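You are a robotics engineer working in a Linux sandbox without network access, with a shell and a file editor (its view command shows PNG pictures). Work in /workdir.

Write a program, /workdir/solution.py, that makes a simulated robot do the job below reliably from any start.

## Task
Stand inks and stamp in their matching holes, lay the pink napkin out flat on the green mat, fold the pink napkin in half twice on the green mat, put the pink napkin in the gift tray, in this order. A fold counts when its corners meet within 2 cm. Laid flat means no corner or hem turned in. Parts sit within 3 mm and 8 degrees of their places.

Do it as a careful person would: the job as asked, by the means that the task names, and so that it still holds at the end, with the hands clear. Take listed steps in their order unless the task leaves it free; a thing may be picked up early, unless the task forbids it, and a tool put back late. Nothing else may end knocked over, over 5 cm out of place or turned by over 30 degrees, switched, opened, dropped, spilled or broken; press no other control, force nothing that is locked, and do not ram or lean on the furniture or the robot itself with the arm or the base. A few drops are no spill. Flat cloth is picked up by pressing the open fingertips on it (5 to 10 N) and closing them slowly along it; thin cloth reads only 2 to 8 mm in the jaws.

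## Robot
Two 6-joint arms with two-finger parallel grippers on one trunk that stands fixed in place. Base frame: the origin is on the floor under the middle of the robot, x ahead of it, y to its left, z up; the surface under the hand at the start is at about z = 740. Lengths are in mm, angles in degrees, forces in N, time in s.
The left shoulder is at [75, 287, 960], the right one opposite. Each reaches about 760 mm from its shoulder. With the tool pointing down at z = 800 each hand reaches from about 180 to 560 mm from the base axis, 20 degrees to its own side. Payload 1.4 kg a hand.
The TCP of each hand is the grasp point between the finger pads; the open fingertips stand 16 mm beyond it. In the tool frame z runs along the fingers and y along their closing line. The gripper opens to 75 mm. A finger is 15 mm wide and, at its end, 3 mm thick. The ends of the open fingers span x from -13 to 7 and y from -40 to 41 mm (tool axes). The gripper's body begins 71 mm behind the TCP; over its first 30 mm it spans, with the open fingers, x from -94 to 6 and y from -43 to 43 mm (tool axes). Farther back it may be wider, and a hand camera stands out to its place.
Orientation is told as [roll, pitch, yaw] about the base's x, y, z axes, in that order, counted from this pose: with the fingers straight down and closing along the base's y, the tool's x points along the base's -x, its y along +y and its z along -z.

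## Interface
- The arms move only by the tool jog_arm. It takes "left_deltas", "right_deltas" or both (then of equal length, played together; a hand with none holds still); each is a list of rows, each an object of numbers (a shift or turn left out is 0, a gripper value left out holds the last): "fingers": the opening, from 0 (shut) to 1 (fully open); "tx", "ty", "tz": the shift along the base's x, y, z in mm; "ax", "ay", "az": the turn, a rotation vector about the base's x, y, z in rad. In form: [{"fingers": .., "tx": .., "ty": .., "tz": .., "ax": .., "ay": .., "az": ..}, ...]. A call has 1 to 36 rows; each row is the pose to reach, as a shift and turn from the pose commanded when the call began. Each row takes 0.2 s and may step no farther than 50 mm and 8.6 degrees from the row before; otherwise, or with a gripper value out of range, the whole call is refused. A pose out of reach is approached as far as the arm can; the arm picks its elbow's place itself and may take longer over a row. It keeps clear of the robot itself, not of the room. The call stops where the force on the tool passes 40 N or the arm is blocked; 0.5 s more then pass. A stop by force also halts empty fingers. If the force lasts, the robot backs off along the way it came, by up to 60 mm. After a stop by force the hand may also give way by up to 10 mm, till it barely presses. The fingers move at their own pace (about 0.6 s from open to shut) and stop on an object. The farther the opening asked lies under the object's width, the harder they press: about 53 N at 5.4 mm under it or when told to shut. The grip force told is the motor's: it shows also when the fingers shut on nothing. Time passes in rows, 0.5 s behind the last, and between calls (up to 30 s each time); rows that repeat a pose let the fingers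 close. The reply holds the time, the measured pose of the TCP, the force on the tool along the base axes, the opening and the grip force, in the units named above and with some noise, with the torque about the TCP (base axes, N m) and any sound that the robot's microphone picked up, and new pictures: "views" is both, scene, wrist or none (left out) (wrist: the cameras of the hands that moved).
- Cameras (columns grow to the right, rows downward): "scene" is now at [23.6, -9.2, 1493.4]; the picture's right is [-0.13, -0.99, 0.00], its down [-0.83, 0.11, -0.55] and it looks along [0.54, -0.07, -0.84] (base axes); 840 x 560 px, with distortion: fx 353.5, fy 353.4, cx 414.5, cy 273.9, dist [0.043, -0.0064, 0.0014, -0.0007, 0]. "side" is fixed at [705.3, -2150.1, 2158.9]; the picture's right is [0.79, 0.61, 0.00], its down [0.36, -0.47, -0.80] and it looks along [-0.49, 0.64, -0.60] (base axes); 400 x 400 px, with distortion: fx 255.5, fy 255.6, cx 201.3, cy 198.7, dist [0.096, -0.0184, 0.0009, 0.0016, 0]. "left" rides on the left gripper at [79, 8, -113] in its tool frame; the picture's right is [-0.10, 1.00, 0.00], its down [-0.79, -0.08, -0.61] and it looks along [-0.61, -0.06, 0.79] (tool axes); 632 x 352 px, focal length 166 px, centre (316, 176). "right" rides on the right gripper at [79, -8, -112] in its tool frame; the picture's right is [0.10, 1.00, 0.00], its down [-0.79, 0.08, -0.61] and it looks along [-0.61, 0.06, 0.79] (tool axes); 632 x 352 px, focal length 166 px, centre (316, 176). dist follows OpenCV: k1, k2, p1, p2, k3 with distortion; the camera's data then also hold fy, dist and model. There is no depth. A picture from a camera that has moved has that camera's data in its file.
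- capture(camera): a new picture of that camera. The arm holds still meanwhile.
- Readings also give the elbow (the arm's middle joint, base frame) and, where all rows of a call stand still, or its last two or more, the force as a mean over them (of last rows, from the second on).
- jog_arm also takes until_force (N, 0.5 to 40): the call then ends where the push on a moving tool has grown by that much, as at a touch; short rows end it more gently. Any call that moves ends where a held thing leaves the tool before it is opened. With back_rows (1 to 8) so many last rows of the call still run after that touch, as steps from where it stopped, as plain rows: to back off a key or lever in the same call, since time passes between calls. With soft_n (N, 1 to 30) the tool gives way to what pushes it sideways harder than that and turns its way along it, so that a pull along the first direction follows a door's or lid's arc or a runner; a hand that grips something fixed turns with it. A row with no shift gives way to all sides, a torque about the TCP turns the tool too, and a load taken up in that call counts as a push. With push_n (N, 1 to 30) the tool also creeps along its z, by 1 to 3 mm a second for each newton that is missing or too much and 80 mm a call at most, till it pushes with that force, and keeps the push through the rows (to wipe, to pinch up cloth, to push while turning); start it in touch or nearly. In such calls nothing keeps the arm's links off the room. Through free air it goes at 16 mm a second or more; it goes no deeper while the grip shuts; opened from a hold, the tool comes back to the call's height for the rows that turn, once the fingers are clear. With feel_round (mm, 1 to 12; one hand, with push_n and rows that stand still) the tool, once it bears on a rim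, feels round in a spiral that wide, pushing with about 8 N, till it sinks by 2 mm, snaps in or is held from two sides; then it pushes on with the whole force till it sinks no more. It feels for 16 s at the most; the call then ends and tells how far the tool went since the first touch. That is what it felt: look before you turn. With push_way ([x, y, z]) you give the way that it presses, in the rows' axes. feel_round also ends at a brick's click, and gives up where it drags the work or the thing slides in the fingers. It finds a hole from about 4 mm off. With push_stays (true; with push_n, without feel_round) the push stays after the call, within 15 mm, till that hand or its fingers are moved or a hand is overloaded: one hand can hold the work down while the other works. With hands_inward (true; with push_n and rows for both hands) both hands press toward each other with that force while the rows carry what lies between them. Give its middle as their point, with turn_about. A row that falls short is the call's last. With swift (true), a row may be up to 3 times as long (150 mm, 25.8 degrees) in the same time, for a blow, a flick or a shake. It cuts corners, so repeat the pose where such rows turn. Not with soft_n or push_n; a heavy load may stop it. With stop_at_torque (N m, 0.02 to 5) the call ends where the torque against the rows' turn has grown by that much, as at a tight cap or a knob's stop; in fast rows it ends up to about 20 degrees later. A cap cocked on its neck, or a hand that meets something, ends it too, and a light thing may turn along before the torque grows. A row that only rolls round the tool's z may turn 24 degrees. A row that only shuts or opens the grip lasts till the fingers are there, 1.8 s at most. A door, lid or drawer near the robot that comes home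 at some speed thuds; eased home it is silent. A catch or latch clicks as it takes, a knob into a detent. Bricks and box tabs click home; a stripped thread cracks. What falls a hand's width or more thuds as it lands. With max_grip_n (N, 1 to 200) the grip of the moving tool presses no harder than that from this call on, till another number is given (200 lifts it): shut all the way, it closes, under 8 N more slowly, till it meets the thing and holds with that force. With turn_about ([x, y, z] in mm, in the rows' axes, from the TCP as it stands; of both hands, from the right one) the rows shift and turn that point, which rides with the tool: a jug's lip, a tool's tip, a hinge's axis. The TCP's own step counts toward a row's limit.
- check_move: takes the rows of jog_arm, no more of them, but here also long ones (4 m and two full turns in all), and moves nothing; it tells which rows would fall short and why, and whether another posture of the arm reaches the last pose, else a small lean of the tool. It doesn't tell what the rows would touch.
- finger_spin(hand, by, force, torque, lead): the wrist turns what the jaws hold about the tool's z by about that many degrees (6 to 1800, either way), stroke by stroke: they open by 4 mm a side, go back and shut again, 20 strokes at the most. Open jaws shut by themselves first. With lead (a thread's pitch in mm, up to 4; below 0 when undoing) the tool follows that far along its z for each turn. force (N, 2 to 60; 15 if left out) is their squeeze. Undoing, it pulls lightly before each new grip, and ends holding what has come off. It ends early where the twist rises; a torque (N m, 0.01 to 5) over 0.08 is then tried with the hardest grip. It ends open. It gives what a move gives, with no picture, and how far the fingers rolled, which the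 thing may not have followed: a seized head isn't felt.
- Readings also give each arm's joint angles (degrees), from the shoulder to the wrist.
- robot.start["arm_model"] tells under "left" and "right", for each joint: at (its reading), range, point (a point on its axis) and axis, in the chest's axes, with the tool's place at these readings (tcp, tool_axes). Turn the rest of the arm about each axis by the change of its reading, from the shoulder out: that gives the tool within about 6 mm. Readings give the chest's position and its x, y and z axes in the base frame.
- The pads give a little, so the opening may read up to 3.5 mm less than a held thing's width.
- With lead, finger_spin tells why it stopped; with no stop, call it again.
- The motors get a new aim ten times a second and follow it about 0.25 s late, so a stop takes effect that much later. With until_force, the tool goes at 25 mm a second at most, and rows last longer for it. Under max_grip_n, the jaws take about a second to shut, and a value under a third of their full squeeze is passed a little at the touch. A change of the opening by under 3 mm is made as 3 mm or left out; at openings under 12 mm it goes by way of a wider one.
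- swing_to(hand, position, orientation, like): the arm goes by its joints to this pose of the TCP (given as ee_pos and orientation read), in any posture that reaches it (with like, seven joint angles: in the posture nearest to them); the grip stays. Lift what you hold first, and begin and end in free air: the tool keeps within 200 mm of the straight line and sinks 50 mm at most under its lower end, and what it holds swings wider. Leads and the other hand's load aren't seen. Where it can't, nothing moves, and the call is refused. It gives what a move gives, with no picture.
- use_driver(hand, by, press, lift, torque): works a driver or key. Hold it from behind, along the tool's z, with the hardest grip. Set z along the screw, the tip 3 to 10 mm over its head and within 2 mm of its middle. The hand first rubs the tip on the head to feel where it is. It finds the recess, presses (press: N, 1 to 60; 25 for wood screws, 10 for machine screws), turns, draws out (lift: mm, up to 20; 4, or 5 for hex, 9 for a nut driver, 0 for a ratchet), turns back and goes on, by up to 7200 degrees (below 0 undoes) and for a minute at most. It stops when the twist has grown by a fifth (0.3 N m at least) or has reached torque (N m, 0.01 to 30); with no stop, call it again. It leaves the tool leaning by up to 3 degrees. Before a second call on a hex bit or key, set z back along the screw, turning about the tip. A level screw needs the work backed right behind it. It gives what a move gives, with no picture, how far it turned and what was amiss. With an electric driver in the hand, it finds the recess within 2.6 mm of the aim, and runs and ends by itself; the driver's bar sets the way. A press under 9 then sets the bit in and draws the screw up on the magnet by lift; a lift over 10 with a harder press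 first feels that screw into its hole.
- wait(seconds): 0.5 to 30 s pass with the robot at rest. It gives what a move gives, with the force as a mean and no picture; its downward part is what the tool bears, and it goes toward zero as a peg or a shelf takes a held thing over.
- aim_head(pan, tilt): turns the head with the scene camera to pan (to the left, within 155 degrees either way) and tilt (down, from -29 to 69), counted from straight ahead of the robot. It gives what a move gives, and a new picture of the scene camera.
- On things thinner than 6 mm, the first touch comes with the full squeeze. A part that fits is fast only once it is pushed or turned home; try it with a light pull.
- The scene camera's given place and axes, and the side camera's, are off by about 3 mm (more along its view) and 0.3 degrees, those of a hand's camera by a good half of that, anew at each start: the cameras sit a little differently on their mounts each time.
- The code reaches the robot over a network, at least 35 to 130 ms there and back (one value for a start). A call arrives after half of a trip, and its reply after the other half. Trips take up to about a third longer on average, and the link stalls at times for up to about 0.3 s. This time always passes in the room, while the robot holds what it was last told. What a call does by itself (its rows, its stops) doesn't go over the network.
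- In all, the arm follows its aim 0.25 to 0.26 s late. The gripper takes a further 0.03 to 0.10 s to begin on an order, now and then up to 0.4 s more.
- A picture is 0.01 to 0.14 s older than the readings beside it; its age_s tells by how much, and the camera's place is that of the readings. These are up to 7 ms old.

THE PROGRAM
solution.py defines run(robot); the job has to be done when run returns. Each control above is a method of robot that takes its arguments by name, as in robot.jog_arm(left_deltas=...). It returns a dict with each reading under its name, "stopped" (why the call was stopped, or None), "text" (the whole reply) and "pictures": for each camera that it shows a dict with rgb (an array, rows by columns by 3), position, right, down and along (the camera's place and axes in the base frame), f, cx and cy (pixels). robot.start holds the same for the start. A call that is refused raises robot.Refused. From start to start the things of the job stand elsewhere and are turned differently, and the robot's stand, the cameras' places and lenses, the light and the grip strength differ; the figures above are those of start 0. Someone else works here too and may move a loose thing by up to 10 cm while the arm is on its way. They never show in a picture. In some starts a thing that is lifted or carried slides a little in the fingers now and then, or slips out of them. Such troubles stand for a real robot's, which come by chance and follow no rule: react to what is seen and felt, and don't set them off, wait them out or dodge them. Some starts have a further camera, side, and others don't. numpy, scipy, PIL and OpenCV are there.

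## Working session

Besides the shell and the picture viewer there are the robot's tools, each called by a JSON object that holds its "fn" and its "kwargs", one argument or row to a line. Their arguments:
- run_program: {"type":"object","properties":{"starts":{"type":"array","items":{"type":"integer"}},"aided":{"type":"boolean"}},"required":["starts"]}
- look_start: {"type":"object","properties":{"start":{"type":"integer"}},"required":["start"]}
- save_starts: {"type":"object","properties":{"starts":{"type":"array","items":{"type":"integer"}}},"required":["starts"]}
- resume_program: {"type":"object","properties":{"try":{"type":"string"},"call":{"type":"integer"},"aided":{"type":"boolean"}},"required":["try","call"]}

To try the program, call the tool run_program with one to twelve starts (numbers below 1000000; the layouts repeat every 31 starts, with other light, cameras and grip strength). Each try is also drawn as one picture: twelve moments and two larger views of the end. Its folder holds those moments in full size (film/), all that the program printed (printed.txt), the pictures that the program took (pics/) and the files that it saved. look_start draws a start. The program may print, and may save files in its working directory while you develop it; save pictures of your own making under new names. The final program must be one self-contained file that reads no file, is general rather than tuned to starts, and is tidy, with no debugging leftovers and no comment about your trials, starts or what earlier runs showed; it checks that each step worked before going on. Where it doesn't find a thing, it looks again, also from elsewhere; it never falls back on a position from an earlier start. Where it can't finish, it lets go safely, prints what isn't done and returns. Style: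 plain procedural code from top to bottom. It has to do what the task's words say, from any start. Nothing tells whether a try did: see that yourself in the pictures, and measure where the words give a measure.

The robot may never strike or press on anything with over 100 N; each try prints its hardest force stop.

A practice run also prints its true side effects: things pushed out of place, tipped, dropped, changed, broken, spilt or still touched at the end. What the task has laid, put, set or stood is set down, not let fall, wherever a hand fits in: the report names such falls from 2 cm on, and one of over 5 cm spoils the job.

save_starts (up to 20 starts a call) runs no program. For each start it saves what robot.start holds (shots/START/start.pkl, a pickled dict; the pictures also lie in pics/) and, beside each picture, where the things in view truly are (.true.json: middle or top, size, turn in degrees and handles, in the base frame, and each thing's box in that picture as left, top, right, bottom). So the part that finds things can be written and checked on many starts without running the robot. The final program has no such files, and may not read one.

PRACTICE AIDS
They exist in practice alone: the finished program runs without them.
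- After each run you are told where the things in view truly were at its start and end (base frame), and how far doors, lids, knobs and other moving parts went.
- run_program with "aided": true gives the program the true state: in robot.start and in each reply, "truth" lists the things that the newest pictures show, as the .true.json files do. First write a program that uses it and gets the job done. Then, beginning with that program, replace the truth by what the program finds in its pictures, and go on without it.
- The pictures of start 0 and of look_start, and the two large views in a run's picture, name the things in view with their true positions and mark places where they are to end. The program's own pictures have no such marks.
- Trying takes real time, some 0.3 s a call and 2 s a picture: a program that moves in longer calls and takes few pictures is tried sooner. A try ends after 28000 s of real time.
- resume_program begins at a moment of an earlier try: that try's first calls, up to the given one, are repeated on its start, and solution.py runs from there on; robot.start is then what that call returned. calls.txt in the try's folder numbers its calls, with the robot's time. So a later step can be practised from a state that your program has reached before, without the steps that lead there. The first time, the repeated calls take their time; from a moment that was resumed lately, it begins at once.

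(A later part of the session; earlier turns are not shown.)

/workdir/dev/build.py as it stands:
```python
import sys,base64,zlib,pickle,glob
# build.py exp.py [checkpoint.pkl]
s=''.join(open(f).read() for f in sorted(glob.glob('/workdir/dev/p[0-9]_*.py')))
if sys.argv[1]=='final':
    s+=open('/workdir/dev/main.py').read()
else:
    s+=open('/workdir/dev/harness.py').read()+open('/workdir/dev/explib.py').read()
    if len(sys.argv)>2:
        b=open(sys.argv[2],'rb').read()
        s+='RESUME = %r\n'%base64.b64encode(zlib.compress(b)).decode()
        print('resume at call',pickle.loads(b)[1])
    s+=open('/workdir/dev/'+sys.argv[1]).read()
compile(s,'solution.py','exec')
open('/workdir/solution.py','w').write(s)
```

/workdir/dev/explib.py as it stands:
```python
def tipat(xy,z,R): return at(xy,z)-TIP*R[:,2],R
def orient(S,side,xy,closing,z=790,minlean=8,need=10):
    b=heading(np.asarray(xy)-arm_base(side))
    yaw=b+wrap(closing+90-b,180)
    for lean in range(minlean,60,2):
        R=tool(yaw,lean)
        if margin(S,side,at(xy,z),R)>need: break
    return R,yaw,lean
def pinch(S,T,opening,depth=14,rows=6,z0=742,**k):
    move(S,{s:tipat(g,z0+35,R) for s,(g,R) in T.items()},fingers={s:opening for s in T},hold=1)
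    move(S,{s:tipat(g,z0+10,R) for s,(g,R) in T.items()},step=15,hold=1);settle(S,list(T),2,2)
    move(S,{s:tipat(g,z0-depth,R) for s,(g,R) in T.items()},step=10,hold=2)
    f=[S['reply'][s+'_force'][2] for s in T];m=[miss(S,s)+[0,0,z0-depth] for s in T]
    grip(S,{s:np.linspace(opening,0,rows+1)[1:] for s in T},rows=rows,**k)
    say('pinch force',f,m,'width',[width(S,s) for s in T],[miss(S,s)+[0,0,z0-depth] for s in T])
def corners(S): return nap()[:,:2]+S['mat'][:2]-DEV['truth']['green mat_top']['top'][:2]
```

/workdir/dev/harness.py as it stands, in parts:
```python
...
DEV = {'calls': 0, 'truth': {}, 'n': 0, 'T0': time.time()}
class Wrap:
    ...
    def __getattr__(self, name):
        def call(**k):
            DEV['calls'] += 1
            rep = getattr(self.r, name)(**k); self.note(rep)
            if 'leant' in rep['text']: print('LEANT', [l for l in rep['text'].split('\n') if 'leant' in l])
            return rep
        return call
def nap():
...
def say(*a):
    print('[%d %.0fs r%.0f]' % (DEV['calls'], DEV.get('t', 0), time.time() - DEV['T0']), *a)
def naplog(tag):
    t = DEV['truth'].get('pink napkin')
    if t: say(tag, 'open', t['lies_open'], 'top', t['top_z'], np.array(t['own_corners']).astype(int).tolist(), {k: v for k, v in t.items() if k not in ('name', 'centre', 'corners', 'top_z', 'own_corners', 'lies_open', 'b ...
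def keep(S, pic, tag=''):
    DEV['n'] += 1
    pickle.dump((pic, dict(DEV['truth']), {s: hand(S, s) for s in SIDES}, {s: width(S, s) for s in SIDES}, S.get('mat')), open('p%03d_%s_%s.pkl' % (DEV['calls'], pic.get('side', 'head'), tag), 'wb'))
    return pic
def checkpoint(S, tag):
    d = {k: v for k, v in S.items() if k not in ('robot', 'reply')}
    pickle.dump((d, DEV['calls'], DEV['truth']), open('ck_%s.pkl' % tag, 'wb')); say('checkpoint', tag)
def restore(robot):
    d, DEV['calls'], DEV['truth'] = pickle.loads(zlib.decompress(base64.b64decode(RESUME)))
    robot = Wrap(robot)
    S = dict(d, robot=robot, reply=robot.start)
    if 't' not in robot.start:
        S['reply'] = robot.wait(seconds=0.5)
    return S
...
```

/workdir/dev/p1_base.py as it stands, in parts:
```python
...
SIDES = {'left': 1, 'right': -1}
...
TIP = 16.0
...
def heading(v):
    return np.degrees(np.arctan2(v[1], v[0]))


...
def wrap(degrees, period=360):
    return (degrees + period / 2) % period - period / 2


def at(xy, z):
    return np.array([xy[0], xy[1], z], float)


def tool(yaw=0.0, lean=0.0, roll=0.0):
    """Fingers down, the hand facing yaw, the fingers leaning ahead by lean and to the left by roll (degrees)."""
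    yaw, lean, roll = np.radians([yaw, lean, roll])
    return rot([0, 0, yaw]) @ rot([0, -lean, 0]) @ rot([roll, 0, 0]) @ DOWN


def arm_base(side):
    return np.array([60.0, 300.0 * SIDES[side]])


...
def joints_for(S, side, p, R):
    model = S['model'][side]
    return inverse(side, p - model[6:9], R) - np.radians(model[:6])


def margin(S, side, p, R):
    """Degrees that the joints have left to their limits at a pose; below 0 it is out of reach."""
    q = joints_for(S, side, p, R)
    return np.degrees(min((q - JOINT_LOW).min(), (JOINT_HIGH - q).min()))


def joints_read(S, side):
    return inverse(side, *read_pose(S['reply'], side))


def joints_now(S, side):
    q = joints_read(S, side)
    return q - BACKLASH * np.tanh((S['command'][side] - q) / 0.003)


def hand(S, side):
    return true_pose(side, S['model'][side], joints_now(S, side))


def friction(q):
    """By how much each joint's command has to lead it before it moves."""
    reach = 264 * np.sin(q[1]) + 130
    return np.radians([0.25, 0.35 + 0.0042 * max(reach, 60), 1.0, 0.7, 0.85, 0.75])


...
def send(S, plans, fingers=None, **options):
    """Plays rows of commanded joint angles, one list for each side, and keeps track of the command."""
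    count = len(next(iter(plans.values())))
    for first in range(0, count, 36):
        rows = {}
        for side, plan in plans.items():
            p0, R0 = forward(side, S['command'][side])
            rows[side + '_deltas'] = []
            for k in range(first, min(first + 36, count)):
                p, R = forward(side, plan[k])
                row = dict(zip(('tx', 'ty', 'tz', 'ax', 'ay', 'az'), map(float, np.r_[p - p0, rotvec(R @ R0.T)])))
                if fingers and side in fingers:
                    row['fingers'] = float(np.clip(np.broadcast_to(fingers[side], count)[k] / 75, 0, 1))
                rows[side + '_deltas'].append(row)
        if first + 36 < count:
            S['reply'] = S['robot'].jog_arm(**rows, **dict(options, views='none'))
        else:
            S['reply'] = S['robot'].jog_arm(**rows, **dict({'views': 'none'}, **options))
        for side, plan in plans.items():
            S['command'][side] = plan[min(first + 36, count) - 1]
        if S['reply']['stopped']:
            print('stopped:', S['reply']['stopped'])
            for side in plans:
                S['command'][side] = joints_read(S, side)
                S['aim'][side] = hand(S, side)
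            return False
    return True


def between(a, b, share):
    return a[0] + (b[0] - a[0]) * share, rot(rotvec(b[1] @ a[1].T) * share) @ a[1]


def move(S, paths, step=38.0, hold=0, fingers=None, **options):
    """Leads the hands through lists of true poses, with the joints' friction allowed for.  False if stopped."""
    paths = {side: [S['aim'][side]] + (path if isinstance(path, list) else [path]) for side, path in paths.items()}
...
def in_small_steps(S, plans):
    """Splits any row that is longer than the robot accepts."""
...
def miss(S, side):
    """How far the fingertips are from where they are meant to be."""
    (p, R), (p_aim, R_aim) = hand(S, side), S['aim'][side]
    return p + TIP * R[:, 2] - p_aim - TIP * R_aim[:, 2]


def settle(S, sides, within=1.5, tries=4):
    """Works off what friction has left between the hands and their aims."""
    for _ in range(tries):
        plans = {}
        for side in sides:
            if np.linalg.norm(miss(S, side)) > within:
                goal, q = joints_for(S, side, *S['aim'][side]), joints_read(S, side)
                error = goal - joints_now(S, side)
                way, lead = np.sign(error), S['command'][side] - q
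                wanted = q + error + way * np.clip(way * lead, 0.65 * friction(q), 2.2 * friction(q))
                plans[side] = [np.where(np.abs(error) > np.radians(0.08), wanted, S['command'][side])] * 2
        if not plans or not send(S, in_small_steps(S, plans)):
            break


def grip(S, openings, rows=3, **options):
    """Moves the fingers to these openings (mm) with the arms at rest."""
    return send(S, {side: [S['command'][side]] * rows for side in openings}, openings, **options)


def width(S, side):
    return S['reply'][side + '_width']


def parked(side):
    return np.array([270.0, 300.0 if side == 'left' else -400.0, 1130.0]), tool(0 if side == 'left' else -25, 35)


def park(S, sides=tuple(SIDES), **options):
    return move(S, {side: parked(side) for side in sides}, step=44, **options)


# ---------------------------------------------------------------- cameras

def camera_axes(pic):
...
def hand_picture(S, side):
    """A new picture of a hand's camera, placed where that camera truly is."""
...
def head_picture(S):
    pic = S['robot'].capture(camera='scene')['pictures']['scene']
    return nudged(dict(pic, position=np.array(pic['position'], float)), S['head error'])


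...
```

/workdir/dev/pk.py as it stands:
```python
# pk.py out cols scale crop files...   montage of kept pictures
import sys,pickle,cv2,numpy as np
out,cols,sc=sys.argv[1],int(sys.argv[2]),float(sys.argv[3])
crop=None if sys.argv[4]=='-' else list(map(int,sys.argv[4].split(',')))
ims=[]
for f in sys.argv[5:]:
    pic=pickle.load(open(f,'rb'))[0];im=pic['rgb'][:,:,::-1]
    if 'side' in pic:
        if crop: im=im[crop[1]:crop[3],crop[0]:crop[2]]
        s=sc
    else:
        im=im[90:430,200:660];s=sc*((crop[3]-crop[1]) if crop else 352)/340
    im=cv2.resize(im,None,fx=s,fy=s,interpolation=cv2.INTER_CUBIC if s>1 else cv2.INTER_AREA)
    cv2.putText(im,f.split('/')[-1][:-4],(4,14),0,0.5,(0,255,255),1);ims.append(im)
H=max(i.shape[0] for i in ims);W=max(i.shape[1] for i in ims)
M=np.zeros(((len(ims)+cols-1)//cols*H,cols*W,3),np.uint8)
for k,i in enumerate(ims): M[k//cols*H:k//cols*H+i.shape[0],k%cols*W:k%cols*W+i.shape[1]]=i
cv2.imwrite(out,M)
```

View /workdir/pics/a.png

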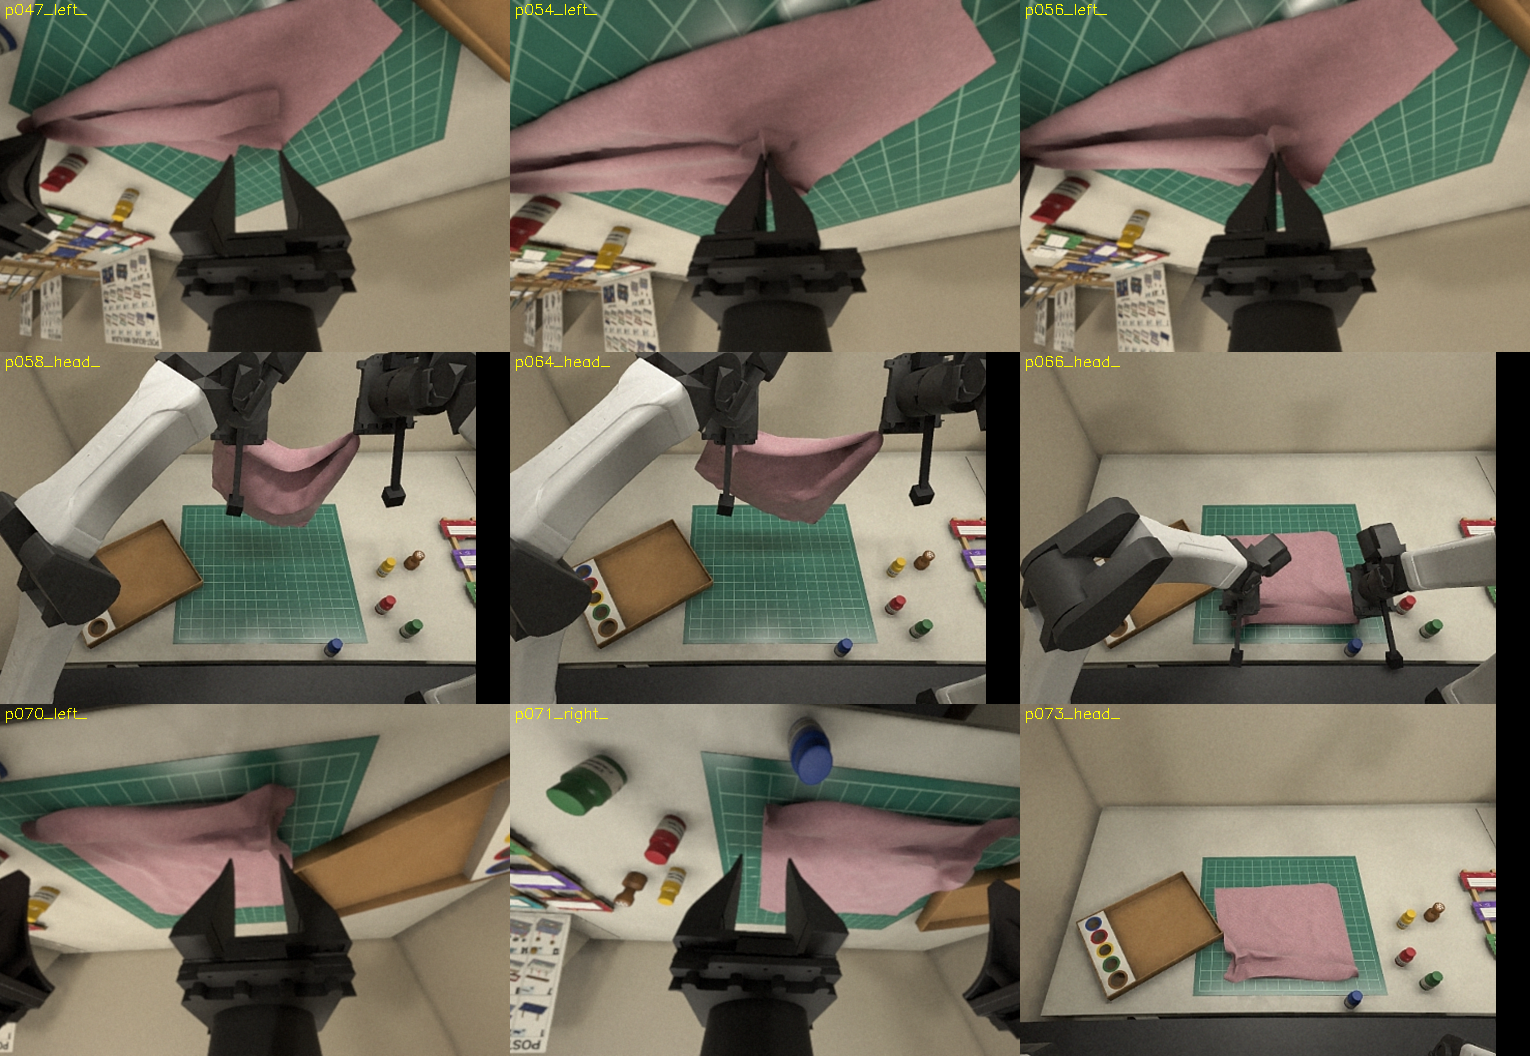

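```bash
cd /workdir/dev; python3 - <<'E'
s=open('harness.py').read()
s=s.replace("""            if 'leant' in rep['text']: print('LEANT', [l for l in rep['text'].split('\\n') if 'leant' in l])
""","""            odd = [l for l in rep['text'].split('\\n') if not l.startswith(('t:', 'left_', 'right_', 'chest', 'head pan', 'left joints allow', 'right joints allow', 'taken', 'hardest', 'stops so far', 'stopped'))]
            if odd: print('NOTE', DEV['calls'], odd)
""")
s+='''def leads(S): return {s: np.degrees(S['command'][s] - joints_read(S, s)).round(1).tolist() for s in SIDES}
'''
open('harness.py','w').write(s)
E
cat > exp6.py <<'E'
def run(robot):
    S=restore(robot)
    m=S['mat'][:2]
    say(leads(S));say([miss(S,s) for s in SIDES])
    C=corners(S)
    T={}
    for s,c in (('left',C[0]),('right',C[1])):
        g=c+[-14,-SIDES[s]*32]
        T[s]=(g,tool(0,35));say(margin(S,s,at(g,760),T[s][1]))
    move(S,{s:tipat(g,860,R) for s,(g,R) in T.items()},fingers={s:40 for s in T},hold=2)
    say(leads(S));say([miss(S,s) for s in SIDES])
    for s in SIDES: keep(S,hand_picture(S,s))
    pinch(S,T,40,z0=743)
    for s in SIDES: keep(S,hand_picture(S,s))
    move(S,{s:tipat(g,775,R) for s,(g,R) in T.items()},step=12);say([width(S,s) for s in SIDES])
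    c0=m+[0,-55]
    def both(x,z,half,lean): return {s:tipat(c0+[x,SIDES[s]*half],z,tool(0,lean)) for s in SIDES}
    def path(L,**k): return move(S,{s:[both(*a)[s] for a in L] for s in SIDES},**k)
    path([(60,900,112,35),(130,1090,116,50)],step=35,hold=2)
    say(leads(S));say([miss(S,s) for s in SIDES])
    settle(S,SIDES,3,2);say(leads(S));say([miss(S,s) for s in SIDES])
    keep(S,head_picture(S));naplog('up')
    checkpoint(S,'taut')
    path([(170,1070,116,55),(170,1030,116,50),(130,990,116,45),(-100,780,116,30),(-135,752,116,30)],step=30,hold=2)
    naplog('down')
    path([(-135,745,116,30)],hold=1)
    grip(S,{s:40 for s in SIDES})
    path([(-135,800,116,30)],step=20)
    for s in SIDES: keep(S,hand_picture(S,s))
    park(S);keep(S,head_picture(S));naplog('flat');checkpoint(S,'flat')
E
python3 build.py exp6.py ../runs/008_start2/ck_flat.pkl
```

```text
resume at call 73
```

{"fn": "resume_program", "kwargs": {
  "try": "008_start2",
  "call": 73,
  "aided": true
}}

```text
start 2: the program ran to its end; ended at 157 s after 24 calls; force stops 0; side effects: none; picture: runs/009_start2/film.png
truly, at the start (base frame, mm): gift tray middle [388.0, 220.0, 754.0], turned -149.0 degrees; blue ink bottle middle [219.0, -226.0, 769.0], turned 35.0 degrees; red ink bottle middle [311.0, -356.0, 769.0], turned 108.0 degrees; yellow ink bottle middle [404.0, -383.0, 769.0], turned -34.0 degrees; green ink bottle middle [259.0, -396.0, 769.0], turned 0.0 degrees; snowflake stamp middle [424.0, -454.0, 767.0], turned 18.0 degrees; pink napkin middle [561.0, -326.0, 756.0], its own corners [[530.0, -233.0, 744.0], [513.0, -313.0, 741.0], [552.0, -492.0, 741.0], [644.0, -270.0, 741.0]], 32% lying open; green mat top [425.0, -100.0, 742.0], turned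 -90.0 degrees; gift tray top [405.0, 194.0, 746.0], turned -149.0 degrees
truly, at the end (base frame, mm): gift tray middle [388.0, 220.0, 754.0], turned -149.0 degrees; blue ink bottle middle [219.0, -226.0, 769.0], turned 35.0 degrees; red ink bottle middle [311.0, -356.0, 769.0], turned 108.0 degrees; yellow ink bottle middle [404.0, -383.0, 769.0], turned -34.0 degrees; green ink bottle middle [259.0, -396.0, 769.0], turned 0.0 degrees; snowflake stamp middle [424.0, -454.0, 767.0], turned 18.0 degrees; pink napkin middle [543.0, -247.0, 758.0], its own corners [[617.0, -256.0, 742.0], [633.0, -262.0, 753.0], [628.0, -289.0, 743.0], [425.0, -160.0, 745.0]], 29% lying open; green mat top [425.0, -100.0, 742.0], turned -90.0 degrees; gift tray top [405.0, 194.0, 746.0], turned -149.0 degrees
-1.2, 2.9, 0.6, -1.7, -2.2], 'right': [-4.7, -0.2, 1.6, 1.5, 2.9, 4.2]}
[73 127s r103] [array([ 8.2,  1.2, 17.6]), array([15.6, 11.3, 12.9])]
[73 127s r103] 60.920408009791984
[73 127s r103] 57.67257387622016
[74 130s r105] {'left': [-0.3, 1.5, 0.9, -1.8, 0.6, 0.9], 'right': [-0.7, 0.0, 1.6, -2.1, 1.3, 1.4]}
[74 130s r105] [array([ 5.4, -1.2,  9.4]), array([5.4, 9.5, 2.9])]
[82 141s r119] pinch force [6.6, 8.6] [array([  5.4,  -0.4, 745.3]), array([  8.6,   9.6, 745.2])] width [0.0, 1.8] [array([  6.4,   0.6, 744.9]), array([ 11.3,  10. , 745. ])]
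[85 144s r128] [0.0, 1.8]
NOTE 86 ["left hand out of reach, approached as far as the arm can: row 8 (row 8: the arm can't take that pose from this posture; short by 15.0 mm and 1.0 degrees)"]
[86 146s r133] {'left': [1.5, -7.3, -1.9, 0.1, 4.4, -6.1], 'right': [-2.5, 4.4, -21.0, 12.2, 0.9, 2.3]}
[86 146s r133] [array([-33.8,  -9.1, -88.1]), array([-23.1,  16.9, -83.4])]
NOTE 88 ["left hand out of reach, approached as far as the arm can: row 2 (row 2: the arm can't take that pose from this posture; short by 12.0 mm and 2.0 degrees)"]
[88 149s r137] {'left': [1.5, -3.2, -9.5, 3.4, 4.1, -5.9], 'right': [-2.4, 5.6, -20.9, 10.8, 1.6, 2.4]}
[88 149s r137] [array([ -35. ,    5.1, -109.7]), array([-26.3,  13.1, -81.3])]
[89 149s r139] up open 0.19 top 1021.0 [[564, -274, 759], [545, -259, 978], [518, -329, 768], [419, -156, 744]] 
[89 149s r139] checkpoint taut
NOTE 90 ["left hand out of reach, approached as far as the arm can: row 3 (row 3: the arm can't take that pose from this posture; short by 30.0 mm and 4.0 degrees)"]
[90 150s r142] down open 0.21 top 987.0 [[612, -248, 743], [581, -250, 944], [616, -305, 748], [423, -158, 744]] 
NOTE 91 ["left hand out of reach, approached as far as the arm can: row 1 (row 1: the arm can't take that pose from this posture; short by 10.0 mm and 2.0 degrees)"]
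NOTE 93 ["left hand out of reach, approached as far as the arm can: row 1 (row 1: the arm can't take that pose from this posture; short by 15.0 mm and 0.0 degrees)"]
NOTE 96 ["left hand out of reach, approached as far as the arm can: row 7 (row 7: the arm can't take that pose from this posture; short by 33.0 mm and 1.0 degrees)", "right hand out of reach, approached as far as the arm can: row 7 (row 7: the arm can't take that pose from this posture; short by 23.0 mm and 2.0 degrees)"]
[97 157s r152] flat open 0.29 top 809.0 [[617, -256, 742], [633, -262, 753], [628, -289, 743], [425, -160, 745]] 
[97 157s r152] checkpoint flat
```

```bash
cd /workdir; R=$(ls -dt runs/*/ | head -1); python3 dev/pk.py pics/a.png 4 0.9 90,0,540,300 $R/p0*.pkl
```

```text
(no output)
```

View /workdir/pics/a.png

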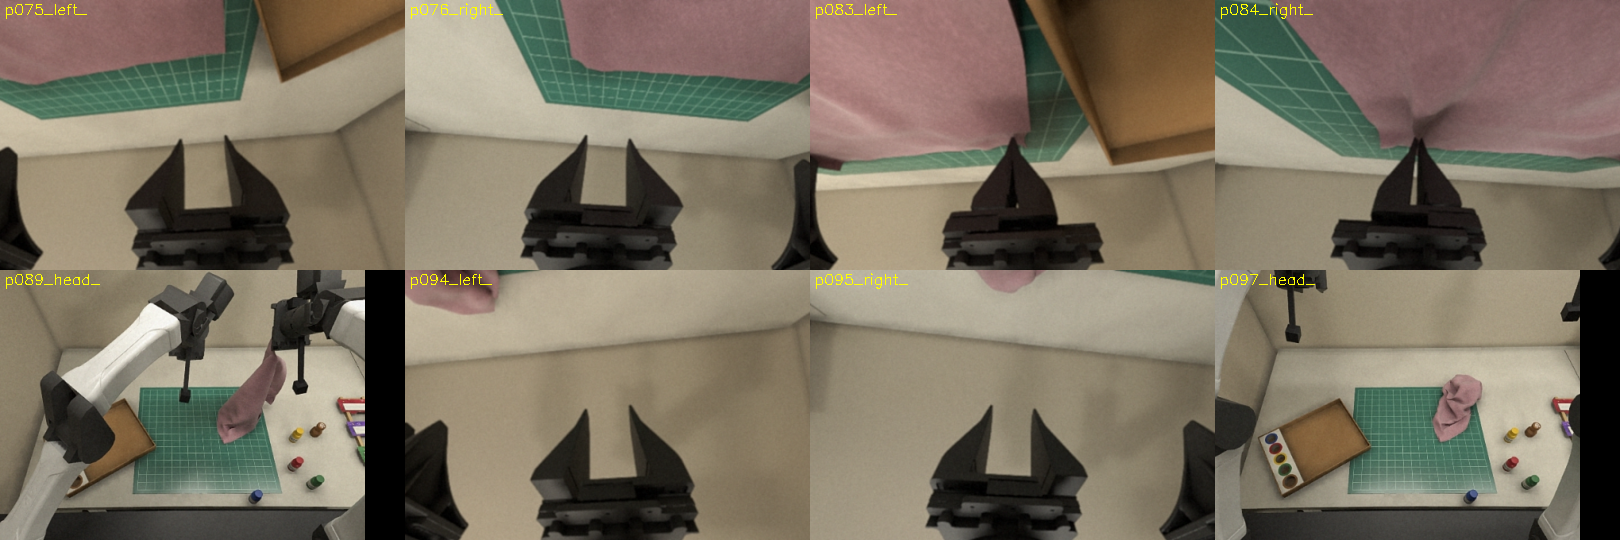

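```bash
cd /workdir/dev; head -5 ../runs/009_start2/printed.txt; python3 -c "
from p1_base import *
import pickle
np.set_printoptions(precision=1,suppress=True,linewidth=200)
S=pickle.load(open('../runs/008_start2/ck_flat.pkl','rb'))[0]
def tipat(xy,z,R): return at(xy,z)-TIP*R[:,2],R
c0=S['mat'][:2]+[0,-55]
a=tipat(c0+[60,112],900,tool(0,35));b=tipat(c0+[130,116],1090,tool(0,50))
for s in np.linspace(0,1,6): print(np.degrees(joints_for(S,'left',*between(a,b,s))))
m=S['mat'][:2]
L=[tipat([560,-330],1020,tool(20,45)),tipat(m+[90,-60],1200,tool(20,70)),tipat(m+[110,110],1200,tool(40,70)),tipat(m+[100,100],1130,tool(40,60)),tipat(m+[-60,-100],850,tool(40,30))]
for p in L: print(np.degrees(joints_for(S,'right',*p)))
"
```

```text
[73 127s r103] {'left': [0.3, -1.2, 2.9, 0.6, -1.7, -2.2], 'right': [-4.7, -0.2, 1.6, 1.5, 2.9, 4.2]}
[73 127s r103] [array([ 8.2,  1.2, 17.6]), array([15.6, 11.3, 12.9])]
[73 127s r103] 60.920408009791984
[73 127s r103] 57.67257387622016
[74 130s r105] {'left': [-0.3, 1.5, 0.9, -1.8, 0.6, 0.9], 'right': [-0.7, 0.0, 1.6, -2.1, 1.3, 1.4]}
[-42.6  47.5 -34.2 -38.6  20.5  35. ]
[-42.1  48.5 -43.3 -33.3  22.1  33.5]
[-41.6  52.5 -58.1 -25.4  23.6  31.9]
[-41.2  58.4 -76.3 -16.2  25.   30.2]
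[-40.7  55.7 -76.3 -16.6  26.2  28.4]
[-40.2  53.3 -76.3 -17.3  27.4  26.5]
[ -9.8  23.2 -16.8 -45.   22.4  19.1]
[ 13.9   1.9 -12.4 -56.8   7.4  -0.5]
[ 28.6  25.5 -42.8 -49.8  12.3   1.3]
[ 28.6  24.1 -32.4 -48.7  11.5   3. ]
[ 12.    2.1  42.5 -69.3  15.5  21.6]
```

```bash
cd /workdir/dev; python3 - <<'E'
s=open('p1_base.py').read()
s=s.replace("""                S['aim'][side] = hand(S, side)
            return False
    return True
""","""                S['aim'][side] = hand(S, side)
            return False
        if 'out of reach' in S['reply']['text']:
            for side in plans:
                pose = {'position': list(S['reply'][side + '_ee_pos']), 'orientation': list(S['reply'][side + '_orientation'])}
                S['command'][side] = joints_read(S, side)
                S['reply'] = S['robot'].swing_to(hand=side, like=list(S['reply'][side + '_joint angles']), **pose)
                S['aim'][side] = hand(S, side)
            return False
    return True
""")
old=s[s.index("def settle("):s.index("def grip(")]
new='''def settle(S, sides, within=1.5, tries=4):
    """Works off what friction has left between the hands and their aims, the slant of the closing line included."""
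    for _ in range(tries):
        plans = {}
        for side in sides:
            slant = np.degrees(hand(S, side)[1][2, 1] - S['aim'][side][1][2, 1])
            if max(np.linalg.norm(miss(S, side)), 4 * abs(slant)) > within:
                goal, q = joints_for(S, side, *S['aim'][side]), joints_read(S, side)
                error = goal - joints_now(S, side)
                way, lead = np.sign(error), S['command'][side] - q
                wanted = q + error + way * np.clip(way * lead, 0.65 * friction(q), friction(q) + np.radians(1.5))
                plans[side] = [np.where(np.abs(error) > np.radians(0.08), wanted, S['command'][side])] * 2
        if not plans or not send(S, in_small_steps(S, plans)):
            break


def tips_at(point, R):
    """The pose that puts the fingertips at a point."""
    return np.asarray(point, float) - TIP * R[:, 2], R


def reaching(S, side, point, yaw=None, lean=10, spare=10):
    """Yaw and lean, as near to the wished ones as reach allows, for the fingertips at a point; None if too far."""
    bearing = heading(point[:2] - arm_base(side))
    yaw = bearing if yaw is None else bearing + wrap(yaw - bearing)
    options = [(extra + 45 * share * abs(yaw - bearing) / 30, yaw + share * (bearing - yaw), lean + extra)
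               for share in np.linspace(0, 1, 6) for extra in range(0, 90 - int(lean), 3)]
    for _, turned, leaned in sorted(options):
        if margin(S, side, *tips_at(point, tool(turned, leaned))) > spare:
            return turned, leaned
    return None


'''
s=s.replace(old,new)
open('p1_base.py','w').write(s)
s=open('explib.py').read()
s=s.replace("settle(S,list(T),2,2)","settle(S,list(T),2,3);sl=[round(np.degrees(hand(S,s)[1][2,1]),1) for s in T]").replace("say('pinch force',f,m,","say('pinch slant',np.array(sl),np.degrees([hand(S,s)[1][2,1] for s in T]),'force',f,m,")
s+='''def via(S,side,p,yaw=None,lean=10):
    p=np.asarray(p,float);return tips_at(p,tool(*reaching(S,side,p,yaw,lean)))
'''
open('explib.py','w').write(s)
E
cat > exp6.py <<'E'
def run(robot):
    S=restore(robot)
    m=S['mat'][:2]
    def probe():
        p,R=parked('right')
        for d in (25,-25):
            move(S,{'right':(p+[d,d,-d],R)},hold=4);say(leads(S)['right'],miss(S,'right'))
    probe()
    side='right'
    S['command'][side]=joints_read(S,side)
    S['reply']=S['robot'].swing_to(hand=side,like=list(S['reply'][side+'_joint angles']),position=list(S['reply'][side+'_ee_pos']),orientation=list(S['reply'][side+'_orientation']))
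    S['aim'][side]=hand(S,side);say(leads(S));probe()
    C=corners(S)
    T={}
    for s,c in (('left',C[0]),('right',C[1])):
        g=c+[-18,-SIDES[s]*34]
        T[s]=(g,tool(0,15));say(margin(S,s,at(g,760),T[s][1]))
        T[s]=(g,via(S,s,at(g,780),0)[1])
    move(S,{s:tipat(g,860,R) for s,(g,R) in T.items()},fingers={s:40 for s in T},hold=2)
    todo=dict(T)
    for k in range(3):
        pinch(S,todo,40,z0=743)
        move(S,{s:tipat(g,775,R) for s,(g,R) in todo.items()},step=12);say([width(S,s) for s in SIDES])
        todo={s:(g+[-4,-4*SIDES[s]],R) for s,(g,R) in todo.items() if width(S,s)<0.6}
        if not todo: break
    c0=m+[0,-55]
    def path(L,**k): return move(S,{s:[via(S,s,at(c0+[x,SIDES[s]*h],z),0,15) for x,z,h in L] for s in SIDES},**k)
    path([(40,860,112),(-50,960,114),(-130,1050,114),(-170,1060,114)],step=35,hold=2)
    keep(S,head_picture(S));naplog('up')
    path([(-170,1020,114),(-130,990,114),(-20,890,114),(80,790,114),(135,752,114)],step=30,hold=2)
    naplog('down')
    path([(135,745,114)],hold=1)
    grip(S,{s:40 for s in SIDES})
    move(S,{s:(S['aim'][s][0]+[-10,0,50],S['aim'][s][1]) for s in SIDES},step=20)
    for s in SIDES: keep(S,hand_picture(S,s))
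    park(S);keep(S,head_picture(S));naplog('flat');checkpoint(S,'flat')
E
python3 build.py exp6.py ../runs/008_start2/ck_flat.pkl
```

```text
resume at call 73
```

{"fn": "resume_program", "kwargs": {
  "try": "008_start2",
  "call": 73,
  "aided": true
}}

```text
start 2: the program ran to its end; ended at 169 s after 26 calls; force stops 0; side effects: none; picture: runs/010_start2/film.png
truly, at the start (base frame, mm): gift tray middle [388.0, 220.0, 754.0], turned -149.0 degrees; blue ink bottle middle [219.0, -226.0, 769.0], turned 35.0 degrees; red ink bottle middle [311.0, -356.0, 769.0], turned 108.0 degrees; yellow ink bottle middle [404.0, -383.0, 769.0], turned -34.0 degrees; green ink bottle middle [259.0, -396.0, 769.0], turned 0.0 degrees; snowflake stamp middle [424.0, -454.0, 767.0], turned 18.0 degrees; pink napkin middle [561.0, -326.0, 756.0], its own corners [[530.0, -233.0, 744.0], [513.0, -313.0, 741.0], [552.0, -492.0, 741.0], [644.0, -270.0, 741.0]], 32% lying open; green mat top [425.0, -100.0, 742.0], turned -90.0 degrees; gift tray top [405.0, 194.0, 746.0], turned -149.0 degrees
truly, at the end (base frame, mm): gift tray middle [388.0, 220.0, 754.0], turned -149.0 degrees; blue ink bottle middle [219.0, -226.0, 769.0], turned 35.0 degrees; red ink bottle middle [311.0, -356.0, 769.0], turned 108.0 degrees; yellow ink bottle middle [404.0, -383.0, 769.0], turned -34.0 degrees; green ink bottle middle [259.0, -396.0, 769.0], turned 0.0 degrees; snowflake stamp middle [424.0, -454.0, 767.0], turned 18.0 degrees; pink napkin middle [431.0, -174.0, 744.0], its own corners [[579.0, -14.0, 743.0], [552.0, -282.0, 743.0], [295.0, -342.0, 755.0], [267.0, -34.0, 747.0]], 94% lying open; green mat top [425.0, -100.0, 742.0], turned -90.0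 degrees; gift tray top [405.0, 194.0, 746.0], turned -149.0 degrees; green album page middle [347.0, -615.0, 755.0], turned -87.0 degrees
[74 129s r1] [-3.5, -1.2, 3.4, -1.5, 1.3, 2.4] [ 4.6 13.9  6.3]
[75 131s r2] [-5.1, 0.7, 0.2, 1.1, 3.1, 4.5] [10.3 13.1  6.6]
[76 132s r2] {'left': [0.3, -1.6, 3.0, -0.4, -0.7, -0.9], 'right': [-0.1, 0.1, -0.1, 0.1, 0.2, 0.1]}
[77 134s r3] [0.8, -0.3, 0.8, -0.9, -0.9, -0.8] [-1.9 -2.3 -2.2]
[78 136s r4] [-0.3, 0.7, -0.6, 0.3, 0.6, 0.6] [-0.6  2.7  3.7]
[78 136s r4] 38.12735575115168
[78 136s r4] 52.241806456210185
NOTE 79 ['left hand out of reach, approached as far as the arm can: row 12 (row 12: joint 4 at its end (1 is at the shoulder); short by 3.0 mm and 0.0 degrees)']
[88 150s r20] pinch slant [ 0.  -0.1] [-0.9  0.9] force [9.4, 11.4] [array([  1.1,   0.7, 742.3]), array([  3.1,   1.4, 742.2])] width [1.8, 1.5] [array([  2.4,  -3.3, 742.3]), array([  5.6,   3. , 742.3])]
[89 152s r25] [1.8, 1.5]
[91 156s r37] up open 0.17 top 1080.0 [[274, -40, 1063], [264, -271, 1035], [206, -341, 823], [231, -44, 782]] 
[92 161s r49] down open 0.91 top 765.0 [[577, -33, 747], [555, -278, 743], [294, -343, 753], [264, -36, 747]] 
[99 169s r62] flat open 0.94 top 762.0 [[579, -14, 743], [552, -282, 743], [295, -342, 755], [267, -34, 747]] 
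[99 169s r62] checkpoint flat
```

```bash
cd /workdir; R=$(ls -dt runs/*/ | head -1); python3 dev/pk.py pics/a.png 4 0.9 90,0,540,300 $R/p*.pkl
```

```text
(no output)
```

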